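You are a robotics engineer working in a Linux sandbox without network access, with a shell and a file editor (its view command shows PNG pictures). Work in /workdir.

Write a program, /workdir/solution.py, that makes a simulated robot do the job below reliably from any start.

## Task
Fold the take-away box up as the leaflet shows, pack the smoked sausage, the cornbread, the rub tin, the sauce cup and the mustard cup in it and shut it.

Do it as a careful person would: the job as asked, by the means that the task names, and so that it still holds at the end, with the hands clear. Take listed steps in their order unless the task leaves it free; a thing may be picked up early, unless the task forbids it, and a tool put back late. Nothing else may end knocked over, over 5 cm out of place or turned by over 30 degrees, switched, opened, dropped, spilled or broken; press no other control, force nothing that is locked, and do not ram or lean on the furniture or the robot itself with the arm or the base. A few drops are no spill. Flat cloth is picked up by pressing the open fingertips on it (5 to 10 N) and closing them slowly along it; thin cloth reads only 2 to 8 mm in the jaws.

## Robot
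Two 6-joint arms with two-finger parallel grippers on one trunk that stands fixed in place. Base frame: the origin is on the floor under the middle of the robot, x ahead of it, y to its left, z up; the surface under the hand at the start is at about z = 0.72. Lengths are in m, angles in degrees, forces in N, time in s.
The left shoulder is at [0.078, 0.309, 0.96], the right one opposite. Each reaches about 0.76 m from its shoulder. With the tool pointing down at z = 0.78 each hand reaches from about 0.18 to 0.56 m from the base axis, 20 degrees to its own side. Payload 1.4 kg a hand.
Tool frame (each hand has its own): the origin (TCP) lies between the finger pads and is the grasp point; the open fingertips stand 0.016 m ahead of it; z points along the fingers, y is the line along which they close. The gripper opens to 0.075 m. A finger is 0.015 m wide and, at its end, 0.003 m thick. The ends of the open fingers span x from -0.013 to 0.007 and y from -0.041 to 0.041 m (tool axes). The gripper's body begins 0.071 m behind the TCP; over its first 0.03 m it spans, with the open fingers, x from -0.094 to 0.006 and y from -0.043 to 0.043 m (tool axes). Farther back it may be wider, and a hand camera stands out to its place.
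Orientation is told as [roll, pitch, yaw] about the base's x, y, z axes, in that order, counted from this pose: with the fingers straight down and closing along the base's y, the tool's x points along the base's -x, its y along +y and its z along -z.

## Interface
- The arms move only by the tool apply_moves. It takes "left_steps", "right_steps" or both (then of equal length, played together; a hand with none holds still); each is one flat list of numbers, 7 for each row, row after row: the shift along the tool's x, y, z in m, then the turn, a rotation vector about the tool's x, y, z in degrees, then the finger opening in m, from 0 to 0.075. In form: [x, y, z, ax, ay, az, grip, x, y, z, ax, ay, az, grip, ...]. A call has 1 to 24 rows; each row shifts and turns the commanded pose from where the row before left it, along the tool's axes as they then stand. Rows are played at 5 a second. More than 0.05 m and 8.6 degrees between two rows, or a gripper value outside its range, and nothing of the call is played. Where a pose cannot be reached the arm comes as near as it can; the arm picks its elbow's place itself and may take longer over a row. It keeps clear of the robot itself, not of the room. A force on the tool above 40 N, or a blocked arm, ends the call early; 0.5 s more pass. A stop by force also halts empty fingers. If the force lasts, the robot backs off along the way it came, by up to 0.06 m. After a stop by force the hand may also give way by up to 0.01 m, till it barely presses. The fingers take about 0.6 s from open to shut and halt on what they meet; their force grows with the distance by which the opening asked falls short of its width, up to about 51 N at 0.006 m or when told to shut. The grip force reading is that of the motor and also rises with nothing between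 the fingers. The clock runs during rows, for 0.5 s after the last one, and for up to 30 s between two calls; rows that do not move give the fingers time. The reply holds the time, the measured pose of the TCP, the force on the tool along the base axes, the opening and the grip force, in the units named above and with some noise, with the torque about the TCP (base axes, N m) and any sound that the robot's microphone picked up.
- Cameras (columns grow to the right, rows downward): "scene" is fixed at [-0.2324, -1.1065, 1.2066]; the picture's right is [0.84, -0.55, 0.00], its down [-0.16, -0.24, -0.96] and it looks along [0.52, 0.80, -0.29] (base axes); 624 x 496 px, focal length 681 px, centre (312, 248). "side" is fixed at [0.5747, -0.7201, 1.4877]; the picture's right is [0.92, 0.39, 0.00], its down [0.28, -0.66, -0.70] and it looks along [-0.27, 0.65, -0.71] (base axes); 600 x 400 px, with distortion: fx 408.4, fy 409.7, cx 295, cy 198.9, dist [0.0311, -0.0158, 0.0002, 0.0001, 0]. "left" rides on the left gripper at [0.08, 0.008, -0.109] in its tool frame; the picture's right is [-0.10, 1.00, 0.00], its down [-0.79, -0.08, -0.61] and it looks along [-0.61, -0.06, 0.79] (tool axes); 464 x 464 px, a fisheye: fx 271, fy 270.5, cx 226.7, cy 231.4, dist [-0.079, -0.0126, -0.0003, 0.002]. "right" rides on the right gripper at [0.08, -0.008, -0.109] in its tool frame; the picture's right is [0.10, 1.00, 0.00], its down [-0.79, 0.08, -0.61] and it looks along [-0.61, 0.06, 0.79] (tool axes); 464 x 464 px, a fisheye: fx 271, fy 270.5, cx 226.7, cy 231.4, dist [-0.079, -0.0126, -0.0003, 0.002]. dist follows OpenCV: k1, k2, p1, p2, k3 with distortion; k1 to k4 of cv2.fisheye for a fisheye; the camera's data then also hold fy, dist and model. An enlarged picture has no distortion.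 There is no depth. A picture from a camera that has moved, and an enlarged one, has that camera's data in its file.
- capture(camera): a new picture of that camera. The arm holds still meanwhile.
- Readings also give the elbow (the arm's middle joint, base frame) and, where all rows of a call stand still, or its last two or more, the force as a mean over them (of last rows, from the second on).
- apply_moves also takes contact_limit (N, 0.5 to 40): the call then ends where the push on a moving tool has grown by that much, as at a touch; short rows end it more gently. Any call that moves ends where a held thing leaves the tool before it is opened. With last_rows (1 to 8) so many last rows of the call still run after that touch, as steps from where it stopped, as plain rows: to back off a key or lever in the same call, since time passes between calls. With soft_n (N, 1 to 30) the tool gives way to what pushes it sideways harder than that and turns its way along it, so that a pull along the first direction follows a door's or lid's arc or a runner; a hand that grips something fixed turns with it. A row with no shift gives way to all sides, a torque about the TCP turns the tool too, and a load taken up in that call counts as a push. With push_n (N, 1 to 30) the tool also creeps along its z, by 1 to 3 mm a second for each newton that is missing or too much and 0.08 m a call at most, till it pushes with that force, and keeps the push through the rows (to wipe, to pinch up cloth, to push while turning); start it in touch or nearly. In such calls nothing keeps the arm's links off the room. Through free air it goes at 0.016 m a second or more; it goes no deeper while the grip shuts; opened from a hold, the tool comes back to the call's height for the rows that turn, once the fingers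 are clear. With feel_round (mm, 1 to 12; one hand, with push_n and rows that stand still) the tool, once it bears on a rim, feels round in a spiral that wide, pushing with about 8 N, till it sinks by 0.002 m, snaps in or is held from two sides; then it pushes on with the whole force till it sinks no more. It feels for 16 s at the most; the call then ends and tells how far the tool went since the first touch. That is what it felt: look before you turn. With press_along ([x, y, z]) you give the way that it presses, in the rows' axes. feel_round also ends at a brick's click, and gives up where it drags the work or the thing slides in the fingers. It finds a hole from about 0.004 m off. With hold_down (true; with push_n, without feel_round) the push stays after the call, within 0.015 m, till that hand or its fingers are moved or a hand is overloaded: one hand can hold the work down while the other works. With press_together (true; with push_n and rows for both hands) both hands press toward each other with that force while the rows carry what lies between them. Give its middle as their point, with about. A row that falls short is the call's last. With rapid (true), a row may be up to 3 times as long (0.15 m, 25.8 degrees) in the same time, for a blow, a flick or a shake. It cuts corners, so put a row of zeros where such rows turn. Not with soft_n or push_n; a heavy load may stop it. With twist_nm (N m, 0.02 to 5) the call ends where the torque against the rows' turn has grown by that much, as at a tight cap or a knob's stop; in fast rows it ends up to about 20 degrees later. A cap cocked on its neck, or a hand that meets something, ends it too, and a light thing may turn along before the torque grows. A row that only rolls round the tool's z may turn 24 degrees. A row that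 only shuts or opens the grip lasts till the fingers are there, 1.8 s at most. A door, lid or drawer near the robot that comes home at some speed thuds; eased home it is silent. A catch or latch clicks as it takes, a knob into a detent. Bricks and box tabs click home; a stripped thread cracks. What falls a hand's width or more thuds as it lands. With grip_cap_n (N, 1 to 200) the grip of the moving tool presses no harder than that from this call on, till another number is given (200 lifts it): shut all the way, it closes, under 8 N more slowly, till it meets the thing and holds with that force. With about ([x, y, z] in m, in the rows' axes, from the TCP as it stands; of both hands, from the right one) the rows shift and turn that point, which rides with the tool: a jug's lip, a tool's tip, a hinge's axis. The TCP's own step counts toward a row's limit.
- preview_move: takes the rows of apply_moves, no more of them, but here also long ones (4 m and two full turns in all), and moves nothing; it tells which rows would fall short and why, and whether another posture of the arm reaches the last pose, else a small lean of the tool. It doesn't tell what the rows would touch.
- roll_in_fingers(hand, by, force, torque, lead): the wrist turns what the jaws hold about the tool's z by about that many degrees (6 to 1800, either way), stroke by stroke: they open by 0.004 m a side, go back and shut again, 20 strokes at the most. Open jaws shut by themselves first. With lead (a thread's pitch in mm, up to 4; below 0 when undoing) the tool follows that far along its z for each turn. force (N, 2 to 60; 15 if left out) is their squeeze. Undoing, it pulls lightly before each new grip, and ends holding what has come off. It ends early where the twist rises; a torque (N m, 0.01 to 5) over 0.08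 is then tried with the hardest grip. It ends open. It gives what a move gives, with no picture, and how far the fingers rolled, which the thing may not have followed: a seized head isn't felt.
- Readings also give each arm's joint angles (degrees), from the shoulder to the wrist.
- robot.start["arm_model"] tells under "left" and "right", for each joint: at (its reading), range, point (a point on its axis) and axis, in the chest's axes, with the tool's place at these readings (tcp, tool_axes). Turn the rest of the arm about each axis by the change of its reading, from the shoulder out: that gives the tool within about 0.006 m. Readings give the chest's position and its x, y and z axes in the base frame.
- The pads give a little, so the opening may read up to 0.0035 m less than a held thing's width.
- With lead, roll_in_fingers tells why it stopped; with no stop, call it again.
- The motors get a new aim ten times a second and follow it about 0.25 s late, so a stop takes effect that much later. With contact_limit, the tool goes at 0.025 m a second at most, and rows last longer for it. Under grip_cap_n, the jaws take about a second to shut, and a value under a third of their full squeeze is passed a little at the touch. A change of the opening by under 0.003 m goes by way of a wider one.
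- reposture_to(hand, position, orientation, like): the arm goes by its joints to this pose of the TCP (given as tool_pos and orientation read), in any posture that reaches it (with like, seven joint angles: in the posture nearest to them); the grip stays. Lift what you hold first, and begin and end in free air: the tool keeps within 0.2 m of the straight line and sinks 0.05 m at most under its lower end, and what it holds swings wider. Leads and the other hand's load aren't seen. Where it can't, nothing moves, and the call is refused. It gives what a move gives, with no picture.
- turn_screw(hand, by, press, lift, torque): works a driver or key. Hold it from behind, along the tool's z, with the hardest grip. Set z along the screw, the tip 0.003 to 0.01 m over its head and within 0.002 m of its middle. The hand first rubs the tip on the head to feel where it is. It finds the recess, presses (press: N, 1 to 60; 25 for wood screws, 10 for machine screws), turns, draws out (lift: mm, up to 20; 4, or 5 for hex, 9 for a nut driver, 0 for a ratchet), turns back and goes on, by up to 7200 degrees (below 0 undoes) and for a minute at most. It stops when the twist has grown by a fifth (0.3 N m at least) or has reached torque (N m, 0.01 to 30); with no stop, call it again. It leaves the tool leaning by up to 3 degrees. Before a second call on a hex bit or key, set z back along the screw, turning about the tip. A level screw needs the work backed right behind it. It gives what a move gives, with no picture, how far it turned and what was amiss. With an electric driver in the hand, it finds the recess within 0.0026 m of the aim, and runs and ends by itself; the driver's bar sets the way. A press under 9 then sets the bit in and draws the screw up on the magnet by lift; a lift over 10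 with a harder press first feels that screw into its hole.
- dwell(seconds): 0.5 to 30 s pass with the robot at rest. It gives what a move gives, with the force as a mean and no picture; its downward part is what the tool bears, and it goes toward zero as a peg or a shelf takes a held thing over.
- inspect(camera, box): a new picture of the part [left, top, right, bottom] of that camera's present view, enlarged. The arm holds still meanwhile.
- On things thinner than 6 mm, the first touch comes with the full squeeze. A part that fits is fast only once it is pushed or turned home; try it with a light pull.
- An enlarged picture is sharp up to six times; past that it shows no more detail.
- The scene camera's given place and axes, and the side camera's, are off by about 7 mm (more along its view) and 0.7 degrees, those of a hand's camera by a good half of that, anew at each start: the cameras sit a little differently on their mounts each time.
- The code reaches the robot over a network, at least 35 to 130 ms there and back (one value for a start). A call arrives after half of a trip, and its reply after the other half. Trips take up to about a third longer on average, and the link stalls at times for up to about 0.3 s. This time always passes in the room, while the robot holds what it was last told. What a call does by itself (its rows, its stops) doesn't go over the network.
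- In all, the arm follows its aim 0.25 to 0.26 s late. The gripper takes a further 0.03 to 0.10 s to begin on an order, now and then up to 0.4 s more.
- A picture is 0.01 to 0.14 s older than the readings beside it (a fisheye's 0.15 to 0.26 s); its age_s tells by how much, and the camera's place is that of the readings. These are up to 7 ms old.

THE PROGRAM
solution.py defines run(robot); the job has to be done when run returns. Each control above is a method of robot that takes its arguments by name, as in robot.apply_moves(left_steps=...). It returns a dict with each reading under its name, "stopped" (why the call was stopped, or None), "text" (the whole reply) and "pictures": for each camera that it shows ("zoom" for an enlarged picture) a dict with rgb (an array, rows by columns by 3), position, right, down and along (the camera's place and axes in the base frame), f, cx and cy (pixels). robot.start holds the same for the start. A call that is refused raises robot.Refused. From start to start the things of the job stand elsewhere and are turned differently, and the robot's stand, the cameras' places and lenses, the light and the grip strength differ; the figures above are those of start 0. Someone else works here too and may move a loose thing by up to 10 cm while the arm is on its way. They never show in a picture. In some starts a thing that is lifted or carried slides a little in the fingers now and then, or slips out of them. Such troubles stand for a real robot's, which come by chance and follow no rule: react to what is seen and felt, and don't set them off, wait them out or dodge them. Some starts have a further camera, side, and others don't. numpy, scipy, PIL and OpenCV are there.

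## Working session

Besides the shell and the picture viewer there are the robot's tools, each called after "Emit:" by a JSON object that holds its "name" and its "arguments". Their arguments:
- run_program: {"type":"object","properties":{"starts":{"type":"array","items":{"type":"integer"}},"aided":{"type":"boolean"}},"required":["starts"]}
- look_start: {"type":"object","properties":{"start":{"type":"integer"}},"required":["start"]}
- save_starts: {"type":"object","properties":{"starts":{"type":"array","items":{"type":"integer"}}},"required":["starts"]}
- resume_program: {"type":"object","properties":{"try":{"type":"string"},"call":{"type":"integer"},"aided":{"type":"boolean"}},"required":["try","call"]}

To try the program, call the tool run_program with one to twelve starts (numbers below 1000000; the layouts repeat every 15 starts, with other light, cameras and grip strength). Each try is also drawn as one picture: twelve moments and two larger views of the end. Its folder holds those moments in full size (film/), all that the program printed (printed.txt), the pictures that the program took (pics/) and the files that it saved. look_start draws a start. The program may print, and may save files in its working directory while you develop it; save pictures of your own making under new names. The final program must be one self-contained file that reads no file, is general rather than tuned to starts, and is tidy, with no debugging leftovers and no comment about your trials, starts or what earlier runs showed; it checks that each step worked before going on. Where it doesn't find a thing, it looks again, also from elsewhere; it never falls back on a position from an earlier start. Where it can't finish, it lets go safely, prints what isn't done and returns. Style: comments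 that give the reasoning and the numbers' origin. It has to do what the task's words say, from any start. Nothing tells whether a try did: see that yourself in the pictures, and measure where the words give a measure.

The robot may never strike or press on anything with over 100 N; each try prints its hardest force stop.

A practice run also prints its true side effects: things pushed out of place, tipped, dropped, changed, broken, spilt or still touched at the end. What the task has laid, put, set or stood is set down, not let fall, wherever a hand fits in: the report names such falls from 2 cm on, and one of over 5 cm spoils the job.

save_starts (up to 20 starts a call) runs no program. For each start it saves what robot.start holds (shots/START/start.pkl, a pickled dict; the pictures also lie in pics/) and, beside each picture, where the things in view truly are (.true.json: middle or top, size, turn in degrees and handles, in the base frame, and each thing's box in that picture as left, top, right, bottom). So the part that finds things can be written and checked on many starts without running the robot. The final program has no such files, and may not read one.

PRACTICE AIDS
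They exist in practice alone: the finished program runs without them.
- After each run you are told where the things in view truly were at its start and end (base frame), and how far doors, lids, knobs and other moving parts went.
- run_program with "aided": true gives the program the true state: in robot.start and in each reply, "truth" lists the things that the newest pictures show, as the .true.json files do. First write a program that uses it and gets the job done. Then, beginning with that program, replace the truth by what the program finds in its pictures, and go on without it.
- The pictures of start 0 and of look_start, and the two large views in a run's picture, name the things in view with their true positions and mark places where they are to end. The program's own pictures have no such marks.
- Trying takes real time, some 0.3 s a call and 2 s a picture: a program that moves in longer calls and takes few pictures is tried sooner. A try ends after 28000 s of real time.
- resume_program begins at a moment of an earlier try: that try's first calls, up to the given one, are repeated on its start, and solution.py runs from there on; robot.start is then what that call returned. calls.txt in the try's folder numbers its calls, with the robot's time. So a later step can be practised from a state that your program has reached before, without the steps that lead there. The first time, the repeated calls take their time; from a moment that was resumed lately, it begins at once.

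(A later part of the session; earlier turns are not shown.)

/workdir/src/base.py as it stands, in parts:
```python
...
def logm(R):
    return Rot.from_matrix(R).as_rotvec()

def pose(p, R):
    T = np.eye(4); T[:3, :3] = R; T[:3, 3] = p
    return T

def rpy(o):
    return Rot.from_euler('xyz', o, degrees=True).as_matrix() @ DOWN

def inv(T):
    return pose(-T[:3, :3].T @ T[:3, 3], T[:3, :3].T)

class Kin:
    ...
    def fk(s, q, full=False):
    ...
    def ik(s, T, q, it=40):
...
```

Emit:
{"name": "run_program", "arguments": {"starts": [1], "aided": true}}

```text
start 1: the program ran to its end; ended at 17 s after 13 calls; force stops 0; side effects: none; picture: runs/003_start1/film.png
truly, at the start (base frame, m): take-away box middle [0.479, -0.01, 0.721], turned -180.0 degrees; smoked sausage middle [0.478, 0.383, 0.739], turned -154.0 degrees; take-away box inside top [0.479, -0.012, 0.723], turned -180.0 degrees; cornbread middle [0.586, 0.436, 0.741], turned 116.0 degrees; rub tin middle [0.491, -0.441, 0.739], turned -93.0 degrees; sauce cup middle [0.321, -0.432, 0.742], turned -93.0 degrees; mustard cup middle [0.406, -0.436, 0.742], turned -93.0 degrees; take-away box right back ear middle [0.352, -0.126, 0.721], turned to 0.0 degrees (shut 90.0, open 0.0); take-away box right lid wing middle [0.362, -0.241, 0.721], turned to 0.0 degrees (shut 90.0, open 0.0); take-away box right side middle [0.351, -0.011, 0.721], turned to 0.0 degrees (shut 90.0, open 0.0); take-away box back wall middle [0.48, -0.126, 0.721], turned to -0.0 degrees (shut 90.0, open 0.0); take-away box lid middle [0.48, -0.237, 0.721], turned to 0.0 degrees (shut 90.0, open 0.0); serving board middle [0.519, 0.403, 0.725], turned 116.0 degrees; take-away box lid flap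 middle [0.481, -0.343, 0.721], turned to 0.0 degrees (shut 90.0, open 0.0); take-away box right front ear middle [0.35, 0.104, 0.721], turned to -0.0 degrees (shut 90.0, open 0.0); sauce board middle [0.406, -0.436, 0.724], turned -93.0 degrees
truly, at the end (base frame, m): take-away box middle [0.479, -0.01, 0.721], turned -180.0 degrees; smoked sausage middle [0.478, 0.383, 0.739], turned -154.0 degrees; take-away box inside top [0.479, -0.012, 0.723], turned -180.0 degrees; cornbread middle [0.586, 0.436, 0.741], turned 116.0 degrees; rub tin middle [0.491, -0.441, 0.739], turned -93.0 degrees; sauce cup middle [0.321, -0.432, 0.742], turned -93.0 degrees; mustard cup middle [0.406, -0.436, 0.742], turned -93.0 degrees; take-away box right back ear middle [0.352, -0.126, 0.721], turned to 0.0 degrees (shut 90.0, open 0.0); take-away box back wall middle [0.48, -0.126, 0.721], turned to -0.0 degrees (shut 90.0, open 0.0); take-away box right lid wing middle [0.362, -0.241, 0.721], turned to 0.0 degrees (shut 90.0, open 0.0); take-away box right side middle [0.351, -0.011, 0.721], turned to 0.0 degrees (shut 90.0, open 0.0); take-away box lid middle [0.48, -0.237, 0.721], turned to 0.0 degrees (shut 90.0, open 0.0); take-away box left back ear middle [0.608, -0.125, 0.721], turned to 0.0 degrees (shut 90.0, open 0.0); take-away box lid flap middle [0.481, -0.343, 0.721], turned to 0.0 degrees (shut 90.0, open 0.0); take-away box left lid wing middle [0.598, -0.24, 0.721], turned to 0.0 degrees (shut 90.0, open 0.0); take-away box right front ear middle [0.35, 0.104, 0.721], turned to -0.0 degrees (shut 90.0, open 0.0)
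truly, parts that move: take-away box right back ear turns from 90 (shut) to 0 (open) degrees: 0 at the start, 0 to 0 on the way, 0 at the end; take-away box right lid wing turns from 90 (shut) to 0 (open) degrees: 0 at the start, 0 to 0 on the way, 0 at the end; take-away box right side turns from 90 (shut) to 0 (open) degrees: 0 at the start, 0 to 0 on the way, 0 at the end; take-away box back wall turns from 90 (shut) to 0 (open) degrees: -0 at the start, -0 to -0 on the way, -0 at the end; take-away box lid turns from 90 (shut) to 0 (open) degrees: 0 at the start, 0 to 0 on the way, 0 at the end; take-away box lid flap turns from 90 (shut) to 0 (open) degrees: 0 at the start, 0 to 0 on the way, 0 at the end; take-away box right front ear turns from 90 (shut) to 0 (open) degrees: -0 at the start, -0 to -0 on the way, -0 at the end; take-away box left back ear turns from 90 (shut) to 0 (open) degrees: 0 at the start, 0 to 0 on the way, 0 at the end
9  1.5369  1.1973 -1.9324 -0.5023 -0.7992] [0.2, 0.1, -1.0] 0.65
4 t 6.1 err [-0.0332 -0.0353  0.0332] [  1.9214  -1.6846 -13.5757] fk [-0.     -0.0001  0.    ] dq [-2.4406 -2.8103 -4.2183  8.2195 -0.5006 11.148 ] [-2.4, -2.0, -0.9] 0.86
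5 t 7.4 err [-0.0392 -0.0397  0.0319] [  0.7515  -0.2184 -12.7972] fk [-0.0008  0.0001 -0.0005] dq [-2.3407 -2.7103 -3.7183  9.6195 -0.4006 10.3481] [-1.0, -1.3, 0.2] 1.32
6 t 9.8 err [-0.0823 -0.005   0.0298] [-0.2507  1.3935 -9.5908] fk [ 0.0002 -0.0001 -0.0002] dq [  1.9383 -19.1219  17.3063   3.2173  -0.2027  11.5331] [0.5, 0.4, -0.1] 1.76
7 t 11.8 err [-0.0748 -0.0072  0.033 ] [ -1.7278  -0.0953 -13.7034] fk [-0.0001 -0.     -0.0002] dq [ -1.4751 -24.7809  22.5935  -4.3496   2.7566  13.6762] [-0.3, 0.9, 1.4] 1.24
8 t 13.9 err [-0.0664 -0.0292  0.0295] [  0.8089   1.1299 -10.5067] fk [ 0.0001  0.     -0.0004] dq [  1.9143 -15.1766  13.778    5.4444   4.0796  12.3504] [-1.3, -1.9, 0.1] 1.89
9 t 15.6 err [-0.053  -0.0259  0.0321] [  0.2126  -3.5518 -12.5776] fk [ 0.     -0.0003 -0.0003] dq [ -0.7255 -20.8406  27.6216  -9.8789   1.5978  11.8692] [-2.9, -0.6, -0.8] 1.09
1.1765406131744385 taken dict_keys(['stopped', 'text', 'taken', 'truth', 'pictures'])
0.6745665073394775 t: 16.8
left_tool_pos: [0.2805, 0.4313, 0.9747]
left_orientation: [0.2, 1.2, 0.8]
left_ft_force: [0.5, 1.2, -0.4]
left_mean force: [-0.05, 0.07, 0.13]
left_wrist_torque: [-0.01, -0.03, 0.02]
left_gripper_width: 0.0749
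left_gripper_force: 0.1
left_joint angles: [-26.1, 6.0, 0.0, 99.7, 75.3, 90.7, -25.3]
left_elbow: [0.1031, 0.3211, 1.223]
right_tool_pos: [0.3889, -0.1275, 0.8829]
right_orientation: [0.0, -1.5, -12.4]
right_ft_force: [-2.4, -0.5, -0.4]
right_mean force: [-3.16, -1.2, -0.42]
right_wrist_torque: [0.0, -0.05, -0.02]
right_gripper_width: 0.0
right_gripper_force: 42.0
right_joint angles: [24.0, 31.1, 0.0, 86.8, 60.9, 90.9, 36.4]
right_elbow: [0.203, -0.2359, 1.186]
chest position: [-0.0002, 0.0, 0.9599]
chest axes: [[1.0, 0.0, 0.0], [0.0, 1.0, 0.0], [0.0, 0.0, 1.0]] dict_keys(['stopped', 'text', 't', 'left_tool_pos', 'left_orientation', 'left_ft_force', 'left_mean force', 'left_wrist_torque', 'left_gripper_width', 'left_gripper_force', 'left_joint angles', 'left_elbow', 'right_tool_pos', 'right_orientation', 'right_ft_force', 'right_mean force', 'right_wrist_torque', 'right_gripper_width', 'right_gripper_force', 'right_joint angles', 'right_elbow', 'chest position', 'chest axes', 'truth', 'pictures'])
every row is in reach
['Refused', 'start']
```

```bash
cd /workdir; d=$(ls -d runs/* | tail -1); cat $d/printed.txt | cut -c1-600; ls $d/pics
```

```text
t: 1.8
left_tool_pos: [0.2805, 0.4312, 0.9747]
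left_orientation: [0.2, 1.2, 0.8]
left_ft_force: [0.2, 0.8, -0.3]
left_wrist_torque: [0.0, -0.02, -0.01]
left_gripper_width: 0.0749
left_gripper_force: 0.1
left_joint angles: [-26.1, 6.0, 0.0, 99.7, 75.3, 90.7, -25.3]
left_elbow: [0.1031, 0.3211, 1.223]
right_tool_pos: [0.3931, -0.1065, 0.9026]
right_orientation: [0.2, 0.9, 0.6]
right_ft_force: [-3.9, -2.5, -0.5]
right_wrist_torque: [-0.01, 0.06, 0.01]
right_gripper_width: 0.0749
right_gripper_force: 0.1
right_joint angles: [27.0, 36.4, 0.0, 74.2, 70.0, 89.4, 26.3]
right_elbow: [0.2182, -0.2198, 1.1722]
right joints allow a turn about the tool's z of: [90.0, -150.0]
chest position: [-0.0002, 0.0, 0.9599]
chest axes: [[1.0, 0.0, 0.0], [0.0, 1.0, 0.0], [0.0, 0.0, 1.0]]
dict_keys(['stopped', 'text', 't', 'left_tool_pos', 'left_orientation', 'left_ft_force', 'left_wrist_torque', 'left_gripper_width', 'left_gripper_force', 'left_joint angles', 'left_elbow', 'right_tool_pos', 'right_orientation', 'right_ft_force', 'right_wrist_torque', 'right_gripper_width', 'right_gripper_force', 'right_joint angles', 'right_elbow', "right joints allow a turn about the tool's z of", 'chest position', 'chest axes', 'truth', 'pictures']) dict_keys([])
0 t 1.8 err [-0.0069 -0.0065  0.0026] [0.1953 0.901  0.5984] fk [0.0002 0.0003 0.0001] dq [-0.4939 -1.5633  2.0977  0.0674 -0.6023 -1.1992] [-3.9, -2.5, -0.5] 1.17
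1 t 2.6 err [-0.006  -0.0059  0.0028] [0.2963 0.7016 0.5982] fk [-0.0003 -0.     -0.0004] dq [-0.4939 -1.4633  1.9977  0.0674 -0.6023 -1.0992] [-2.8, -2.4, 0.5] 0.69
2 t 3.7 err [-0.0013 -0.0032  0.0097] [0.1969 0.7009 0.4988] fk [-0.0001  0.0004  0.0004] dq [-0.3939 -0.7645 -0.9772  2.1435 -0.5023 -0.8992] [0.2, -0.4, 1.2] 0.66
3 t 4.7 err [ 0.0017 -0.0018 -0.0153] [0.0976 0.9003 0.2992] fk [-0.0002 -0.0002 -0.0003] dq [-0.4939  1.5369  1.1973 -1.9324 -0.5023 -0.7992] [0.2, 0.1, -1.0] 0.65
4 t 6.1 err [-0.0332 -0.0353  0.0332] [  1.9214  -1.6846 -13.5757] fk [-0.     -0.0001  0.    ] dq [-2.4406 -2.8103 -4.2183  8.2195 -0.5006 11.148 ] [-2.4, -2.0, -0.9] 0.86
5 t 7.4 err [-0.0392 -0.0397  0.0319] [  0.7515  -0.2184 -12.7972] fk [-0.0008  0.0001 -0.0005] dq [-2.3407 -2.7103 -3.7183  9.6195 -0.4006 10.3481] [-1.0, -1.3, 0.2] 1.32
6 t 9.8 err [-0.0823 -0.005   0.0298] [-0.2507  1.3935 -9.5908] fk [ 0.0002 -0.0001 -0.0002] dq [  1.9383 -19.1219  17.3063   3.2173  -0.2027  11.5331] [0.5, 0.4, -0.1] 1.76
7 t 11.8 err [-0.0748 -0.0072  0.033 ] [ -1.7278  -0.0953 -13.7034] fk [-0.0001 -0.     -0.0002] dq [ -1.4751 -24.7809  22.5935  -4.3496   2.7566  13.6762] [-0.3, 0.9, 1.4] 1.24
8 t 13.9 err [-0.0664 -0.0292  0.0295] [  0.8089   1.1299 -10.5067] fk [ 0.0001  0.     -0.0004] dq [  1.9143 -15.1766  13.778    5.4444   4.0796  12.3504] [-1.3, -1.9, 0.1] 1.89
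9 t 15.6 err [-0.053  -0.0259  0.0321] [  0.2126  -3.5518 -12.5776] fk [ 0.     -0.0003 -0.0003] dq [ -0.7255 -20.8406  27.6216  -9.8789   1.5978  11.8692] [-2.9, -0.6, -0.8] 1.09
1.1765406131744385 taken dict_keys(['stopped', 'text', 'taken', 'truth', 'pictures'])
0.6745665073394775 t: 16.8
left_tool_pos: [0.2805, 0.4313, 0.9747]
left_orientation: [0.2, 1.2, 0.8]
left_ft_force: [0.5, 1.2, -0.4]
left_mean force: [-0.05, 0.07, 0.13]
left_wrist_torque: [-0.01, -0.03, 0.02]
left_gripper_width: 0.0749
left_gripper_force: 0.1
left_joint angles: [-26.1, 6.0, 0.0, 99.7, 75.3, 90.7, -25.3]
left_elbow: [0.1031, 0.3211, 1.223]
right_tool_pos: [0.3889, -0.1275, 0.8829]
right_orientation: [0.0, -1.5, -12.4]
right_ft_force: [-2.4, -0.5, -0.4]
right_mean force: [-3.16, -1.2, -0.42]
right_wrist_torque: [0.0, -0.05, -0.02]
right_gripper_width: 0.0
right_gripper_force: 42.0
right_joint angles: [24.0, 31.1, 0.0, 86.8, 60.9, 90.9, 36.4]
right_elbow: [0.203, -0.2359, 1.186]
chest position: [-0.0002, 0.0, 0.9599]
chest axes: [[1.0, 0.0, 0.0], [0.0, 1.0, 0.0], [0.0, 0.0, 1.0]] dict_keys(['stopped', 'text', 't', 'left_tool_pos', 'left_orientation', 'left_ft_force', 'left_mean force', 'left_wrist_torque', 'left_gripper_width', 'left_gripper_force', 'left_joint angles', 'left_elbow', 'right_tool_pos', 'right_orientation', 'right_ft_force', 'right_mean force', 'right_wrist_torque', 'right_gripper_width', 'right_gripper_force', 'right_joint angles', 'right_elbow', 'chest position', 'chest axes', 'truth', 'pictures'])
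every row is in reach
['Refused', 'start']
000_left.json
000_left.png
000_right.json
000_right.png
000_scene.json
000_scene.png
000_side.json
000_side.png
013_right.json
013_right.png
```

```bash
cd /workdir; cat > t2.py <<'EOF'
import pickle
def meas(r,s): return pose(r[s+'_tool_pos'], rpy(r[s+'_orientation']))
def Q(r,s): return np.radians(np.array(r[s+'_joint angles'])[[0,1,3,4,5,6]])
def rowsq(k,qa,qb,g,n):
    out=[]; C=k.fk(qa)
    for i in range(1,n+1):
        N=k.fk(qa+(qb-qa)*i/n); d=inv(C)@N; C=N
        out+= list(d[:3,3])+list(np.degrees(logm(d[:3,:3])))+[g]
    return [float(x) for x in out]
def run(robot):
    np.set_printoptions(precision=2,suppress=True,linewidth=200)
    r=robot.start; rng=np.random.default_rng(0)
    K={s:Kin(r,s) for s in ('left','right')}; qc={}
    log=[]
    for s,sg in (('left',1),('right',-1)):
        p=[0.42,sg*0.25,0.88]; o=[0,-15,0]
        r=robot.reposture_to(hand=s,position=p,orientation=o)
        qc[s]=K[s].ik(pose(p,rpy(o)),Q(r,s))[0]
        print(s,r['stopped'],r[s+'_tool_pos'],np.degrees(Q(r,s)-qc[s]))
    print(r['text'])
    q0=dict(qc)
    for i in range(40):
        amp=[5,5,2,1,2][i//8]; a={}
        for s in K:
            qn=q0[s]+np.radians(rng.uniform(-1,1,6)*amp*np.array([1,1,1,1.5,1.5,2]))
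            a[s+'_steps']=rowsq(K[s],qc[s],qn,0.075,6 if i%2 else 4)+([0,0,0,0,0,0,0.075]*3 if i%4>=2 else []); qc[s]=qn
        r=robot.apply_moves(**a)
        log.append((dict(qc),{k:v for k,v in r.items() if k!='pictures'}))
        if r['stopped']: print(r['stopped'])
        print(i,*[np.degrees(qc[s]-Q(r,s)) for s in K])
    pickle.dump(log,open('idlog.pkl','wb'))
    r=robot.apply_moves(right_steps=[0.0,0.04,0,0,0,0,0.075]*9); print(r['stopped'],r['text'])
EOF
cat src/base.py t2.py > solution.py
```

```text
(no output)
```

Emit:
{"name": "run_program", "arguments": {"starts": [1,5]}}

```text
start 1: the program ran to its end; ended at 82 s after 43 calls; force stops 0; side effects: none; picture: runs/004_start1/film.png
truly, at the start (base frame, m): take-away box middle [0.479, -0.01, 0.721], turned -180.0 degrees; smoked sausage middle [0.478, 0.383, 0.739], turned -154.0 degrees; take-away box inside top [0.479, -0.012, 0.723], turned -180.0 degrees; cornbread middle [0.586, 0.436, 0.741], turned 116.0 degrees; rub tin middle [0.491, -0.441, 0.739], turned -93.0 degrees; sauce cup middle [0.321, -0.432, 0.742], turned -93.0 degrees; mustard cup middle [0.406, -0.436, 0.742], turned -93.0 degrees; take-away box right back ear middle [0.352, -0.126, 0.721], turned to 0.0 degrees (shut 90.0, open 0.0); take-away box right lid wing middle [0.362, -0.241, 0.721], turned to 0.0 degrees (shut 90.0, open 0.0); take-away box right side middle [0.351, -0.011, 0.721], turned to 0.0 degrees (shut 90.0, open 0.0); take-away box back wall middle [0.48, -0.126, 0.721], turned to -0.0 degrees (shut 90.0, open 0.0); take-away box lid middle [0.48, -0.237, 0.721], turned to 0.0 degrees (shut 90.0, open 0.0); serving board middle [0.519, 0.403, 0.725], turned 116.0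 degrees; take-away box lid flap middle [0.481, -0.343, 0.721], turned to 0.0 degrees (shut 90.0, open 0.0); take-away box right front ear middle [0.35, 0.104, 0.721], turned to -0.0 degrees (shut 90.0, open 0.0); sauce board middle [0.406, -0.436, 0.724], turned -93.0 degrees
truly, at the end (base frame, m): take-away box middle [0.479, -0.01, 0.721], turned -180.0 degrees; smoked sausage middle [0.478, 0.383, 0.739], turned -154.0 degrees; take-away box inside top [0.479, -0.012, 0.723], turned -180.0 degrees; cornbread middle [0.586, 0.436, 0.741], turned 116.0 degrees; rub tin middle [0.491, -0.441, 0.739], turned -93.0 degrees; sauce cup middle [0.321, -0.432, 0.742], turned -93.0 degrees; mustard cup middle [0.406, -0.436, 0.742], turned -93.0 degrees; take-away box front wall middle [0.478, 0.105, 0.721], turned to -0.0 degrees (shut 90.0, open 0.0); take-away box right front ear middle [0.35, 0.104, 0.721], turned to -0.0 degrees (shut 90.0, open 0.0); take-away box wall top middle [0.478, 0.135, 0.721], turned to -0.0 degrees (shut 90.0, open 0.0); take-away box inner wall middle [0.478, 0.165, 0.721], turned to -0.0 degrees (shut 90.0, open 0.0); take-away box right side middle [0.351, -0.011, 0.721], turned to 0.0 degrees (shut 90.0, open 0.0); serving board middle [0.519, 0.403, 0.725], turned 116.0 degrees; take-away box left front ear middle [0.606, 0.105, 0.721], turned to -0.0 degrees (shut 90.0, open 0.0); take-away box left side middle [0.607, -0.01, 0.721], turned to 0.0 degrees (shut 90.0, open 0.0); take-away box right back ear middle [0.352, -0.126, 0.721], turned to 0.0 degrees (shut 90.0, open 0.0)
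truly, parts that move: take-away box right back ear turns from 90 (shut) to 0 (open) degrees: 0 at the start, 0 to 0 on the way, 0 at the end; take-away box right lid wing turns from 90 (shut) to 0 (open) degrees: 0 at the start, 0 to 0 on the way, 0 at the end; take-away box right side turns from 90 (shut) to 0 (open) degrees: 0 at the start, 0 to 0 on the way, 0 at the end; take-away box back wall turns from 90 (shut) to 0 (open) degrees: -0 at the start, -0 to -0 on the way, -0 at the end; take-away box lid turns from 90 (shut) to 0 (open) degrees: 0 at the start, 0 to 0 on the way, 0 at the end; take-away box lid flap turns from 90 (shut) to 0 (open) degrees: 0 at the start, 0 to 0 on the way, 0 at the end; take-away box right front ear turns from 90 (shut) to 0 (open) degrees: -0 at the start, -0 to -0 on the way, -0 at the end; take-away box inner wall turns from 90 (shut) to 0 (open) degrees: -0 at the start, -0 to -0 on the way, -0 at the end
.45  1.17 -0.21 -0.08  0.93 -0.32] [ 0.33  0.96 -1.23  0.93  0.03 -1.35]
21 [ 0.6   0.54 -1.37 -0.23  0.81 -0.95] [ 0.34  0.46  0.9  -1.04  0.72 -1.25]
22 [-0.53 -0.81 -0.85 -0.59 -1.01 -0.84] [ 0.38  0.71 -1.44  1.05  0.47  0.6 ]
23 [ 0.6  -0.79  0.5   0.78 -0.23  0.88] [ 0.36 -0.69  0.46  0.73 -0.59 -0.91]
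24 [-0.34 -1.29 -1.23 -0.75 -0.43 -0.83] [-0.45 -0.42 -1.45  0.72  0.8  -0.86]
25 [ 0.12 -0.32 -1.23  1.07 -0.15  0.76] [-0.23  0.03  0.4  -0.73 -0.54 -1.09]
26 [-0.07 -0.6  -0.14 -0.49  0.22 -0.92] [-0.51  0.13 -0.46 -0.32  0.84 -0.71]
27 [-0.09 -0.83 -0.96  0.76 -0.67 -0.52] [ 0.39 -1.1  -0.47 -1.   -0.47  0.88]
28 [-0.   -0.37 -0.77  0.41 -0.92  0.81] [ 0.04 -0.3  -0.27 -0.66 -0.22 -0.26]
29 [-0.49  0.5   0.23 -0.21  0.62  0.74] [-0.52 -0.87 -0.06  1.23 -0.03 -0.9 ]
30 [ 0.17 -0.31 -0.66  0.1  -0.74 -0.77] [ 0.07 -1.11  0.36 -0.65  0.2  -0.28]
31 [-0.61  0.02 -0.33  1.11 -0.71  0.47] [ 0.05 -0.64 -1.01 -0.39  0.88 -1.  ]
32 [ 0.63  0.71 -1.05  0.33  0.99  0.9 ] [ 0.45  0.43  0.67  1.    0.68 -1.12]
33 [ 0.11 -1.34 -0.81 -0.19 -0.94  0.96] [-0.61 -1.38 -0.8   0.97 -1.07  0.69]
34 [-0.49  0.56  0.22  1.13  0.83 -0.85] [ 0.34  0.85  0.92  0.25  0.53 -0.9 ]
35 [ 0.53 -0.78 -0.41 -0.65 -0.79 -0.86] [-0.21  0.55 -0.95 -1.03 -0.37  0.96]
36 [ 0.4   0.56 -0.68  1.15 -0.88 -0.85] [-0.38  0.28  0.99 -1.2   0.87  0.81]
37 [-0.05  1.48 -1.67  0.69 -0.8  -0.99] [ 0.45  0.78  0.62  0.04 -0.8  -0.15]
38 [ 0.47 -0.33 -1.36  0.79  0.81 -0.76] [-0.5   0.05  0.66  0.96 -0.71 -0.91]
39 [-0.75  1.28 -1.15 -0.62 -1.05  0.29] [-0.52  0.6   0.69 -0.29 -0.19  0.26]
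None t: 82.1
left_tool_pos: [0.4293, 0.2502, 0.8813]
left_orientation: [1.8, -17.2, -3.5]
left_ft_force: [-2.0, 0.4, 0.6]
left_wrist_torque: [0.03, 0.01, -0.03]
left_gripper_width: 0.0749
left_gripper_force: 0.1
left_joint angles: [8.6, 19.2, 0.0, 104.3, 39.5, 93.3, 4.9]
left_elbow: [0.166, 0.2841, 1.2089]
right_tool_pos: [0.4182, 0.0941, 0.8795]
right_orientation: [3.3, -14.8, 0.9]
right_ft_force: [-2.0, -1.6, 0.2]
right_wrist_torque: [0.04, -0.02, 0.03]
right_gripper_width: 0.0749
right_gripper_force: 0.0
right_joint angles: [47.0, 69.5, 0.0, 17.9, 79.8, 98.2, 44.7]
right_elbow: [0.2419, -0.105, 1.0529]
right hand out of reach, approached as far as the arm can: row 9 (row 9: joint 4 at its end (1 is at the shoulder); short by 0.016 m and 0.0 degrees)
right joints allow a turn about the tool's z of: [0.0, 0.0]
chest position: [-0.0002, 0.0, 0.9599]
chest axes: [[1.0, 0.0, 0.0], [0.0, 1.0, 0.0], [0.0, 0.0, 1.0]]

start 5: the program ran to its end; ended at 79 s after 43 calls; force stops 0; side effects: none; picture: runs/004_start5/film.png
truly, at the start (base frame, m): take-away box middle [0.45, -0.016, 0.721], turned -175.0 degrees; smoked sausage middle [0.361, 0.318, 0.739], turned 168.0 degrees; take-away box inside top [0.45, -0.018, 0.723], turned -175.0 degrees; cornbread middle [0.479, 0.293, 0.741], turned 78.0 degrees; rub tin middle [0.501, -0.447, 0.739], turned -97.0 degrees; sauce cup middle [0.332, -0.426, 0.742], turned -97.0 degrees; mustard cup middle [0.416, -0.437, 0.742], turned -97.0 degrees; take-away box right lid wing middle [0.352, -0.255, 0.721], turned to 0.0 degrees (shut 90.0, open 0.0); take-away box lid flap middle [0.478, -0.347, 0.721], turned to 0.0 degrees (shut 90.0, open 0.0); take-away box lid middle [0.469, -0.242, 0.721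], turned to 0.0 degrees (shut 90.0, open 0.0); sauce board middle [0.416, -0.437, 0.724], turned -97.0 degrees; take-away box right front ear middle [0.313, 0.087, 0.721], turned to -0.0 degrees (shut 90.0, open 0.0); take-away box right back ear middle [0.332, -0.142, 0.721], turned to 0.0 degrees (shut 90.0, open 0.0); take-away box right side middle [0.322, -0.027, 0.721], turned to 0.0 degrees (shut 90.0, open 0.0); take-away box back wall middle [0.46, -0.132, 0.721], turned to -0.0 degrees (shut 90.0, open 0.0); take-away box left lid wing middle [0.587, -0.235, 0.721], turned to 0.0 degrees (shut 90.0, open 0.0)
truly, at the end (base frame, m): take-away box middle [0.45, -0.016, 0.721], turned -175.0 degrees; smoked sausage middle [0.361, 0.318, 0.739], turned 168.0 degrees; take-away box inside top [0.45, -0.018, 0.723], turned -175.0 degrees; cornbread middle [0.479, 0.293, 0.741], turned 78.0 degrees; rub tin middle [0.501, -0.447, 0.739], turned -97.0 degrees; sauce cup middle [0.332, -0.426, 0.742], turned -97.0 degrees; mustard cup middle [0.416, -0.437, 0.742], turned -97.0 degrees; take-away box front wall middle [0.44, 0.099, 0.721], turned to -0.0 degrees (shut 90.0, open 0.0); take-away box wall top middle [0.438, 0.129, 0.721], turned to -0.0 degrees (shut 90.0, open 0.0); take-away box inner wall middle [0.435, 0.158, 0.721], turned to -0.0 degrees (shut 90.0, open 0.0); serving board middle [0.405, 0.308, 0.725], turned 78.0 degrees; take-away box right front ear middle [0.313, 0.087, 0.721], turned to -0.0 degrees (shut 90.0, open 0.0); take-away box right side middle [0.322, -0.027, 0.721], turned to 0.0 degrees (shut 90.0, open 0.0); take-away box left front ear middle [0.568, 0.109, 0.721], turned to -0.0 degrees (shut 90.0, open 0.0); take-away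 box left side middle [0.578, -0.006, 0.721], turned to 0.0 degrees (shut 90.0, open 0.0); take-away box back wall middle [0.46, -0.132, 0.721], turned to -0.0 degrees (shut 90.0, open 0.0)
truly, parts that move: take-away box right lid wing turns from 90 (shut) to 0 (open) degrees: 0 at the start, 0 to 0 on the way, 0 at the end; take-away box lid flap turns from 90 (shut) to 0 (open) degrees: 0 at the start, 0 to 0 on the way, 0 at the end; take-away box lid turns from 90 (shut) to 0 (open) degrees: 0 at the start, 0 to 0 on the way, 0 at the end; take-away box right front ear turns from 90 (shut) to 0 (open) degrees: -0 at the start, -0 to -0 on the way, -0 at the end; take-away box right back ear turns from 90 (shut) to 0 (open) degrees: 0 at the start, 0 to 0 on the way, 0 at the end; take-away box right side turns from 90 (shut) to 0 (open) degrees: 0 at the start, 0 to 0 on the way, 0 at the end; take-away box back wall turns from 90 (shut) to 0 (open) degrees: -0 at the start, -0 to -0 on the way, -0 at the end; take-away box left lid wing turns from 90 (shut) to 0 (open) degrees: 0 at the start, 0 to 0 on the way, 0 at the end
.37  0.92 -0.1  -0.24  0.72 -0.54] [ 0.46  1.14 -1.15  0.76  0.24 -1.12]
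21 [ 0.27  0.19 -0.96 -0.59  0.8  -1.17] [ 0.47  0.65  0.99 -1.12  1.03 -1.03]
22 [-0.35 -1.17 -0.74 -0.75 -0.92 -0.96] [ 0.42  0.9  -0.85  0.57  0.97  0.93]
23 [ 0.47 -1.14  0.51  0.82 -0.34  0.77] [ 0.49 -0.51  0.85  0.56 -0.79 -0.69]
24 [-0.36 -1.55 -0.42 -1.21 -0.44 -0.95] [-0.31 -0.24 -1.36  0.55  0.8  -0.83]
25 [ 0.09 -0.67 -0.93  0.81 -0.16  0.54] [-0.2   0.12  0.39 -0.8  -0.54 -1.16]
26 [-0.1  -0.96  0.17 -0.85  0.21 -0.94] [-0.38  0.21 -0.48 -0.2   0.94 -0.88]
27 [-0.21 -1.08 -0.66  0.8  -0.78 -0.74] [ 0.23 -1.01 -0.48 -0.68 -0.76  0.71]
28 [-0.02 -0.62 -0.56  0.44 -1.03  0.69] [-0.03 -0.12 -0.38 -0.43 -0.41 -0.43]
29 [-0.41  0.15  0.34 -0.27  0.51  0.62] [-0.49 -0.79 -0.18  1.05 -0.23 -1.07]
30 [ 0.14 -0.57 -0.45  0.04 -0.85 -0.99] [ 0.3  -1.03  0.34 -1.03  0.1  -0.45]
31 [-0.34 -0.24 -0.12  0.65 -0.72  0.35] [ 0.18 -0.56 -1.03 -0.67  0.98 -0.68]
32 [ 0.41  0.45 -0.84 -0.13  1.18  0.98] [ 0.19  0.62  0.66  0.73  0.78 -1.2 ]
33 [ 0.09 -1.29 -0.6  -0.55 -0.95  0.94] [-0.38 -1.39 -0.82  0.7  -1.07  1.02]
34 [-0.41  0.61  0.63  0.57  0.72 -0.87] [ 0.47  0.94  0.91  0.08  0.84 -0.78]
35 [ 0.21 -0.73 -0.1  -0.91 -1.   -0.87] [-0.37  0.73 -0.97 -0.9  -0.27  0.69]
36 [ 0.37  0.61 -0.27  0.99 -0.89 -0.97] [-0.24  0.47  0.88 -1.18  1.18  0.74]
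37 [-0.18  1.13 -1.26  0.83 -1.11 -1.11] [ 0.49  0.97  0.6   0.06 -0.9  -0.12]
38 [ 0.24 -0.59 -0.75  0.53  0.7  -0.88] [-0.27  0.23  0.75  0.79 -0.7  -0.69]
39 [-0.48  1.03 -0.64 -0.58 -1.16  0.27] [-0.49  0.68  0.68 -0.36 -0.19  0.39]
None t: 79.3
left_tool_pos: [0.4312, 0.2515, 0.8817]
left_orientation: [1.9, -17.4, -3.3]
left_ft_force: [-1.0, -0.4, -0.2]
left_wrist_torque: [0.03, 0.04, -0.02]
left_gripper_width: 0.075
left_gripper_force: 0.0
left_joint angles: [8.4, 19.4, 0.0, 104.0, 39.5, 93.5, 4.9]
left_elbow: [0.167, 0.2839, 1.209]
right_tool_pos: [0.4205, 0.0949, 0.8803]
right_orientation: [3.9, -15.1, 0.7]
right_ft_force: [-2.0, -1.3, -0.6]
right_wrist_torque: [0.04, -0.02, 0.04]
right_gripper_width: 0.075
right_gripper_force: 0.1
right_joint angles: [46.8, 68.3, 0.0, 20.1, 78.1, 98.1, 44.6]
right_elbow: [0.2418, -0.1061, 1.057]
right hand out of reach, approached as far as the arm can: row 9 (row 9: joint 4 at its end (1 is at the shoulder); short by 0.017 m and 0.0 degrees)
right joints allow a turn about the tool's z of: [0.0, 0.0]
chest position: [0.0, -0.0001, 0.9601]
chest axes: [[1.0, 0.0, 0.0], [0.0, 1.0, 0.0], [0.0, 0.0, 1.0]]
```

```bash
cd /workdir; for d in $(ls -d runs/* | tail -2); do cat $d/printed.txt | cut -c1-300 | grep -v -e chest -e elbow -e gripper | head -90; ls $d; done
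```

```text
left None [0.4137, 0.2487, 0.8859] [ 0.38 -0.72 -0.58  2.37 -0.85 -2.86]
right None [0.4063, -0.2502, 0.8828] [-0.11 -0.   -0.71  4.28 -0.34  2.65]
t: 2.2
left_tool_pos: [0.4195, 0.2462, 0.8863]
left_orientation: [-0.5, -15.2, -1.1]
left_ft_force: [-1.1, 0.3, 0.9]
left_wrist_torque: [-0.03, 0.09, -0.04]
left_joint angles: [8.3, 18.6, 0.0, 103.8, 42.5, 91.4, 6.9]
right_tool_pos: [0.4063, -0.2502, 0.8828]
right_orientation: [0.3, -11.5, -2.8]
right_ft_force: [0.9, -0.2, 0.0]
right_wrist_torque: [0.04, 0.04, 0.0]
right_joint angles: [7.8, 19.2, 0.0, 103.7, 45.8, 91.7, 10.3]
0 [ 0.59 -1.48 -0.91 -1.22  1.25  1.41] [ 0.27  1.2   0.74  1.15  0.88 -1.6 ]
1 [ 0.5  -1.45  0.58  0.77  0.79 -1.21] [-0.3  -1.47 -1.61 -1.01 -0.5   1.39]
2 [-0.52  1.05  0.66  0.45 -0.67  0.77] [ 0.69 -1.51 -0.34  1.05 -0.28 -0.55]
3 [-0.42  1.01 -0.17 -0.6  -0.68 -0.81] [ 0.05 -1.52  0.62  0.98 -0.45  0.81]
4 [-0.24  0.44 -1.14 -0.88  1.29 -0.87] [-0.53 -1.49  0.61 -0.43 -0.5  -1.51]
5 [ 0.47 -1.2  -1.41  1.14 -1.07  1.2 ] [-0.4   0.92 -0.44 -1.29  0.98  1.49]
6 [ 0.33  1.06  0.58 -0.49  0.65  0.76] [ 0.2  -1.2   0.59  1.18 -0.42 -1.04]
7 [ 0.17 -1.04  0.8   0.61 -0.73 -0.96] [ 0.08  1.38 -1.45  0.98  0.66  0.79]
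8 [-0.49  0.94  0.98 -0.83  1.05 -1.6 ] [-0.47  0.94  0.57 -0.99 -1.22  0.27]
9 [-0.37 -1.26 -0.77 -1.34  1.13 -1.02] [-0.41 -1.47  0.6  -0.99  0.86 -1.62]
10 [ 0.66 -1.48  0.75  0.67 -0.57  0.99] [ 0.29 -1.34 -1.15  0.65 -0.76  0.93]
11 [ 0.52 -0.18 -1.03 -0.87  1.02  0.69] [ 0.5  -0.    0.63  1.03  0.77 -0.95]
12 [-0.51  1.22 -1.28  0.87 -0.92  0.75] [-0.39  0.05 -1.31  0.91 -1.25  0.9 ]
13 [ 0.26 -1.71  1.13 -1.48 -0.94 -1.35] [ 0.39  0.97  0.76 -1.14 -0.51  0.81]
14 [-0.07  1.12 -1.37  0.86 -0.61 -0.99] [ 0.31 -0.57 -0.31  0.6   0.73 -0.79]
15 [-0.17 -1.31 -1.   -0.82  0.77 -0.9 ] [-0.34  0.41 -1.08 -0.9  -0.74 -0.83]
16 [-0.58 -0.53  0.71 -0.84 -1.12  0.84] [ 0.52 -1.34 -1.11 -0.95  1.08 -0.89]
17 [-0.27  1.03  0.53 -0.73  0.95  0.41] [-0.68 -1.64 -1.14  0.98 -0.93  0.61]
18 [ 0.42  0.61  0.34  0.93  0.74 -0.92] [-0.3  -1.71  0.88  0.23  0.92 -0.85]
19 [ 0.02 -0.01 -0.47 -0.41 -0.71  1.07] [-0.22  0.32 -1.5   1.17  0.48  0.55]
20 [-0.45  1.17 -0.21 -0.08  0.93 -0.32] [ 0.33  0.96 -1.23  0.93  0.03 -1.35]
21 [ 0.6   0.54 -1.37 -0.23  0.81 -0.95] [ 0.34  0.46  0.9  -1.04  0.72 -1.25]
22 [-0.53 -0.81 -0.85 -0.59 -1.01 -0.84] [ 0.38  0.71 -1.44  1.05  0.47  0.6 ]
23 [ 0.6  -0.79  0.5   0.78 -0.23  0.88] [ 0.36 -0.69  0.46  0.73 -0.59 -0.91]
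24 [-0.34 -1.29 -1.23 -0.75 -0.43 -0.83] [-0.45 -0.42 -1.45  0.72  0.8  -0.86]
25 [ 0.12 -0.32 -1.23  1.07 -0.15  0.76] [-0.23  0.03  0.4  -0.73 -0.54 -1.09]
26 [-0.07 -0.6  -0.14 -0.49  0.22 -0.92] [-0.51  0.13 -0.46 -0.32  0.84 -0.71]
27 [-0.09 -0.83 -0.96  0.76 -0.67 -0.52] [ 0.39 -1.1  -0.47 -1.   -0.47  0.88]
28 [-0.   -0.37 -0.77  0.41 -0.92  0.81] [ 0.04 -0.3  -0.27 -0.66 -0.22 -0.26]
29 [-0.49  0.5   0.23 -0.21  0.62  0.74] [-0.52 -0.87 -0.06  1.23 -0.03 -0.9 ]
30 [ 0.17 -0.31 -0.66  0.1  -0.74 -0.77] [ 0.07 -1.11  0.36 -0.65  0.2  -0.28]
31 [-0.61  0.02 -0.33  1.11 -0.71  0.47] [ 0.05 -0.64 -1.01 -0.39  0.88 -1.  ]
32 [ 0.63  0.71 -1.05  0.33  0.99  0.9 ] [ 0.45  0.43  0.67  1.    0.68 -1.12]
33 [ 0.11 -1.34 -0.81 -0.19 -0.94  0.96] [-0.61 -1.38 -0.8   0.97 -1.07  0.69]
34 [-0.49  0.56  0.22  1.13  0.83 -0.85] [ 0.34  0.85  0.92  0.25  0.53 -0.9 ]
35 [ 0.53 -0.78 -0.41 -0.65 -0.79 -0.86] [-0.21  0.55 -0.95 -1.03 -0.37  0.96]
36 [ 0.4   0.56 -0.68  1.15 -0.88 -0.85] [-0.38  0.28  0.99 -1.2   0.87  0.81]
37 [-0.05  1.48 -1.67  0.69 -0.8  -0.99] [ 0.45  0.78  0.62  0.04 -0.8  -0.15]
38 [ 0.47 -0.33 -1.36  0.79  0.81 -0.76] [-0.5   0.05  0.66  0.96 -0.71 -0.91]
39 [-0.75  1.28 -1.15 -0.62 -1.05  0.29] [-0.52  0.6   0.69 -0.29 -0.19  0.26]
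None t: 82.1
left_tool_pos: [0.4293, 0.2502, 0.8813]
left_orientation: [1.8, -17.2, -3.5]
left_ft_force: [-2.0, 0.4, 0.6]
left_wrist_torque: [0.03, 0.01, -0.03]
left_joint angles: [8.6, 19.2, 0.0, 104.3, 39.5, 93.3, 4.9]
right_tool_pos: [0.4182, 0.0941, 0.8795]
right_orientation: [3.3, -14.8, 0.9]
right_ft_force: [-2.0, -1.6, 0.2]
right_wrist_torque: [0.04, -0.02, 0.03]
right_joint angles: [47.0, 69.5, 0.0, 17.9, 79.8, 98.2, 44.7]
right hand out of reach, approached as far as the arm can: row 9 (row 9: joint 4 at its end (1 is at the shoulder); short by 0.016 m and 0.0 degrees)
right joints allow a turn about the tool's z of: [0.0, 0.0]
calls.txt
film
film.png
idlog.pkl
pics
printed.txt
solution.py
left None [0.4152, 0.2506, 0.8871] [-0.4  -0.56 -0.99  2.73 -0.04  3.16]
right None [0.4028, -0.2494, 0.869] [ 0.06  2.31 -0.69  4.05 -1.25 -1.87]
t: 2.1
left_tool_pos: [0.4222, 0.2507, 0.8867]
left_orientation: [-0.4, -15.6, 1.3]
left_ft_force: [0.1, -0.2, 0.7]
left_wrist_torque: [0.0, 0.04, 0.02]
left_joint angles: [7.6, 18.6, 0.0, 103.7, 42.3, 92.0, 8.6]
right_tool_pos: [0.4028, -0.2494, 0.869]
right_orientation: [0.1, -9.2, 2.2]
right_ft_force: [3.4, 0.7, -0.9]
right_wrist_torque: [-0.05, 0.05, 0.03]
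right_joint angles: [8.0, 21.5, 0.0, 103.8, 45.5, 90.8, 5.8]
0 [ 0.47 -1.54 -1.4  -0.98  1.44  1.39] [ 0.41  0.58  0.83  0.98  1.28 -1.47]
1 [ 0.37 -1.7   0.99  0.61  0.88 -1.13] [-0.36 -1.58 -1.02 -1.28 -0.89  1.52]
2 [-0.05  1.1   0.47  0.48 -0.68  0.95] [ 0.42 -1.62  0.04  0.67 -0.97 -0.82]
3 [-0.44  1.26 -0.37 -0.36 -0.99 -1.02] [-0.22 -1.73  1.11  0.71 -1.05  0.94]
4 [-0.06  0.69 -0.93 -0.64  1.38 -0.89] [-0.2  -1.31  0.5  -0.6  -0.79 -1.59]
5 [ 0.44 -1.55 -0.5   0.48 -1.08  1.48] [-0.17  1.41 -0.66 -1.17  1.28  1.82]
6 [ 0.2   0.81  0.79 -0.65  0.74  0.74] [ 0.23 -1.31  0.37  0.91 -0.21 -0.81]
7 [-0.06 -1.19  0.51  0.45 -1.14 -1.08] [ 0.11  1.17 -1.16  0.81  0.96  0.82]
8 [-0.41  0.99  0.59 -0.69  1.04 -1.61] [-0.44  0.82  0.85 -1.16 -1.21  0.29]
9 [-0.5  -1.22 -1.26 -0.8   0.92 -1.14] [-0.28 -1.68  0.88 -1.26  1.17 -1.69]
10 [ 0.14 -1.33  0.85  0.41 -0.78  0.67] [ 0.52 -1.35 -1.16  0.98 -0.56  0.85]
11 [ 0.1  -0.13 -0.92 -0.53  0.81  0.47] [ 0.53 -0.02  0.82  0.66  1.07 -0.72]
12 [-0.34  1.06 -1.08  1.11 -1.23  1.03] [-0.26 -0.06 -1.12  0.94 -1.45  1.53]
13 [ 0.24 -1.67  1.04 -1.34 -0.95 -1.17] [ 0.53  1.15  0.95 -1.42 -0.71  1.03]
14 [-0.19  0.67 -0.56  0.4  -0.92 -1.01] [ 0.44 -0.39 -0.03  0.83  0.93 -0.86]
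15 [-0.19 -1.76 -0.59 -0.98  1.06 -0.92] [-0.31  0.49 -1.09 -0.57 -0.74 -0.91]
16 [-0.41 -0.88  1.12 -1.   -1.33  1.12] [ 0.65 -1.65 -0.63 -1.32  1.38 -0.97]
17 [-0.19  0.97  0.64 -0.69  1.04  0.49] [-0.35 -1.46 -1.26  1.21 -0.93  0.73]
18 [ 0.29  0.45  0.44  0.87  0.83 -0.84] [-0.37 -1.63  1.07  0.36  0.93 -0.82]
19 [-0.21 -0.06 -0.36 -0.57 -0.82  0.76] [-0.29  0.3  -0.92  0.7   0.68  0.58]
20 [-0.37  0.92 -0.1  -0.24  0.72 -0.54] [ 0.46  1.14 -1.15  0.76  0.24 -1.12]
21 [ 0.27  0.19 -0.96 -0.59  0.8  -1.17] [ 0.47  0.65  0.99 -1.12  1.03 -1.03]
22 [-0.35 -1.17 -0.74 -0.75 -0.92 -0.96] [ 0.42  0.9  -0.85  0.57  0.97  0.93]
23 [ 0.47 -1.14  0.51  0.82 -0.34  0.77] [ 0.49 -0.51  0.85  0.56 -0.79 -0.69]
24 [-0.36 -1.55 -0.42 -1.21 -0.44 -0.95] [-0.31 -0.24 -1.36  0.55  0.8  -0.83]
25 [ 0.09 -0.67 -0.93  0.81 -0.16  0.54] [-0.2   0.12  0.39 -0.8  -0.54 -1.16]
26 [-0.1  -0.96  0.17 -0.85  0.21 -0.94] [-0.38  0.21 -0.48 -0.2   0.94 -0.88]
27 [-0.21 -1.08 -0.66  0.8  -0.78 -0.74] [ 0.23 -1.01 -0.48 -0.68 -0.76  0.71]
28 [-0.02 -0.62 -0.56  0.44 -1.03  0.69] [-0.03 -0.12 -0.38 -0.43 -0.41 -0.43]
29 [-0.41  0.15  0.34 -0.27  0.51  0.62] [-0.49 -0.79 -0.18  1.05 -0.23 -1.07]
30 [ 0.14 -0.57 -0.45  0.04 -0.85 -0.99] [ 0.3  -1.03  0.34 -1.03  0.1  -0.45]
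31 [-0.34 -0.24 -0.12  0.65 -0.72  0.35] [ 0.18 -0.56 -1.03 -0.67  0.98 -0.68]
32 [ 0.41  0.45 -0.84 -0.13  1.18  0.98] [ 0.19  0.62  0.66  0.73  0.78 -1.2 ]
33 [ 0.09 -1.29 -0.6  -0.55 -0.95  0.94] [-0.38 -1.39 -0.82  0.7  -1.07  1.02]
34 [-0.41  0.61  0.63  0.57  0.72 -0.87] [ 0.47  0.94  0.91  0.08  0.84 -0.78]
35 [ 0.21 -0.73 -0.1  -0.91 -1.   -0.87] [-0.37  0.73 -0.97 -0.9  -0.27  0.69]
36 [ 0.37  0.61 -0.27  0.99 -0.89 -0.97] [-0.24  0.47  0.88 -1.18  1.18  0.74]
37 [-0.18  1.13 -1.26  0.83 -1.11 -1.11] [ 0.49  0.97  0.6   0.06 -0.9  -0.12]
38 [ 0.24 -0.59 -0.75  0.53  0.7  -0.88] [-0.27  0.23  0.75  0.79 -0.7  -0.69]
39 [-0.48  1.03 -0.64 -0.58 -1.16  0.27] [-0.49  0.68  0.68 -0.36 -0.19  0.39]
None t: 79.3
left_tool_pos: [0.4312, 0.2515, 0.8817]
left_orientation: [1.9, -17.4, -3.3]
left_ft_force: [-1.0, -0.4, -0.2]
left_wrist_torque: [0.03, 0.04, -0.02]
left_joint angles: [8.4, 19.4, 0.0, 104.0, 39.5, 93.5, 4.9]
right_tool_pos: [0.4205, 0.0949, 0.8803]
right_orientation: [3.9, -15.1, 0.7]
right_ft_force: [-2.0, -1.3, -0.6]
right_wrist_torque: [0.04, -0.02, 0.04]
right_joint angles: [46.8, 68.3, 0.0, 20.1, 78.1, 98.1, 44.6]
right hand out of reach, approached as far as the arm can: row 9 (row 9: joint 4 at its end (1 is at the shoulder); short by 0.017 m and 0.0 degrees)
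right joints allow a turn about the tool's z of: [0.0, 0.0]
calls.txt
film
film.png
idlog.pkl
pics
printed.txt
solution.py
```

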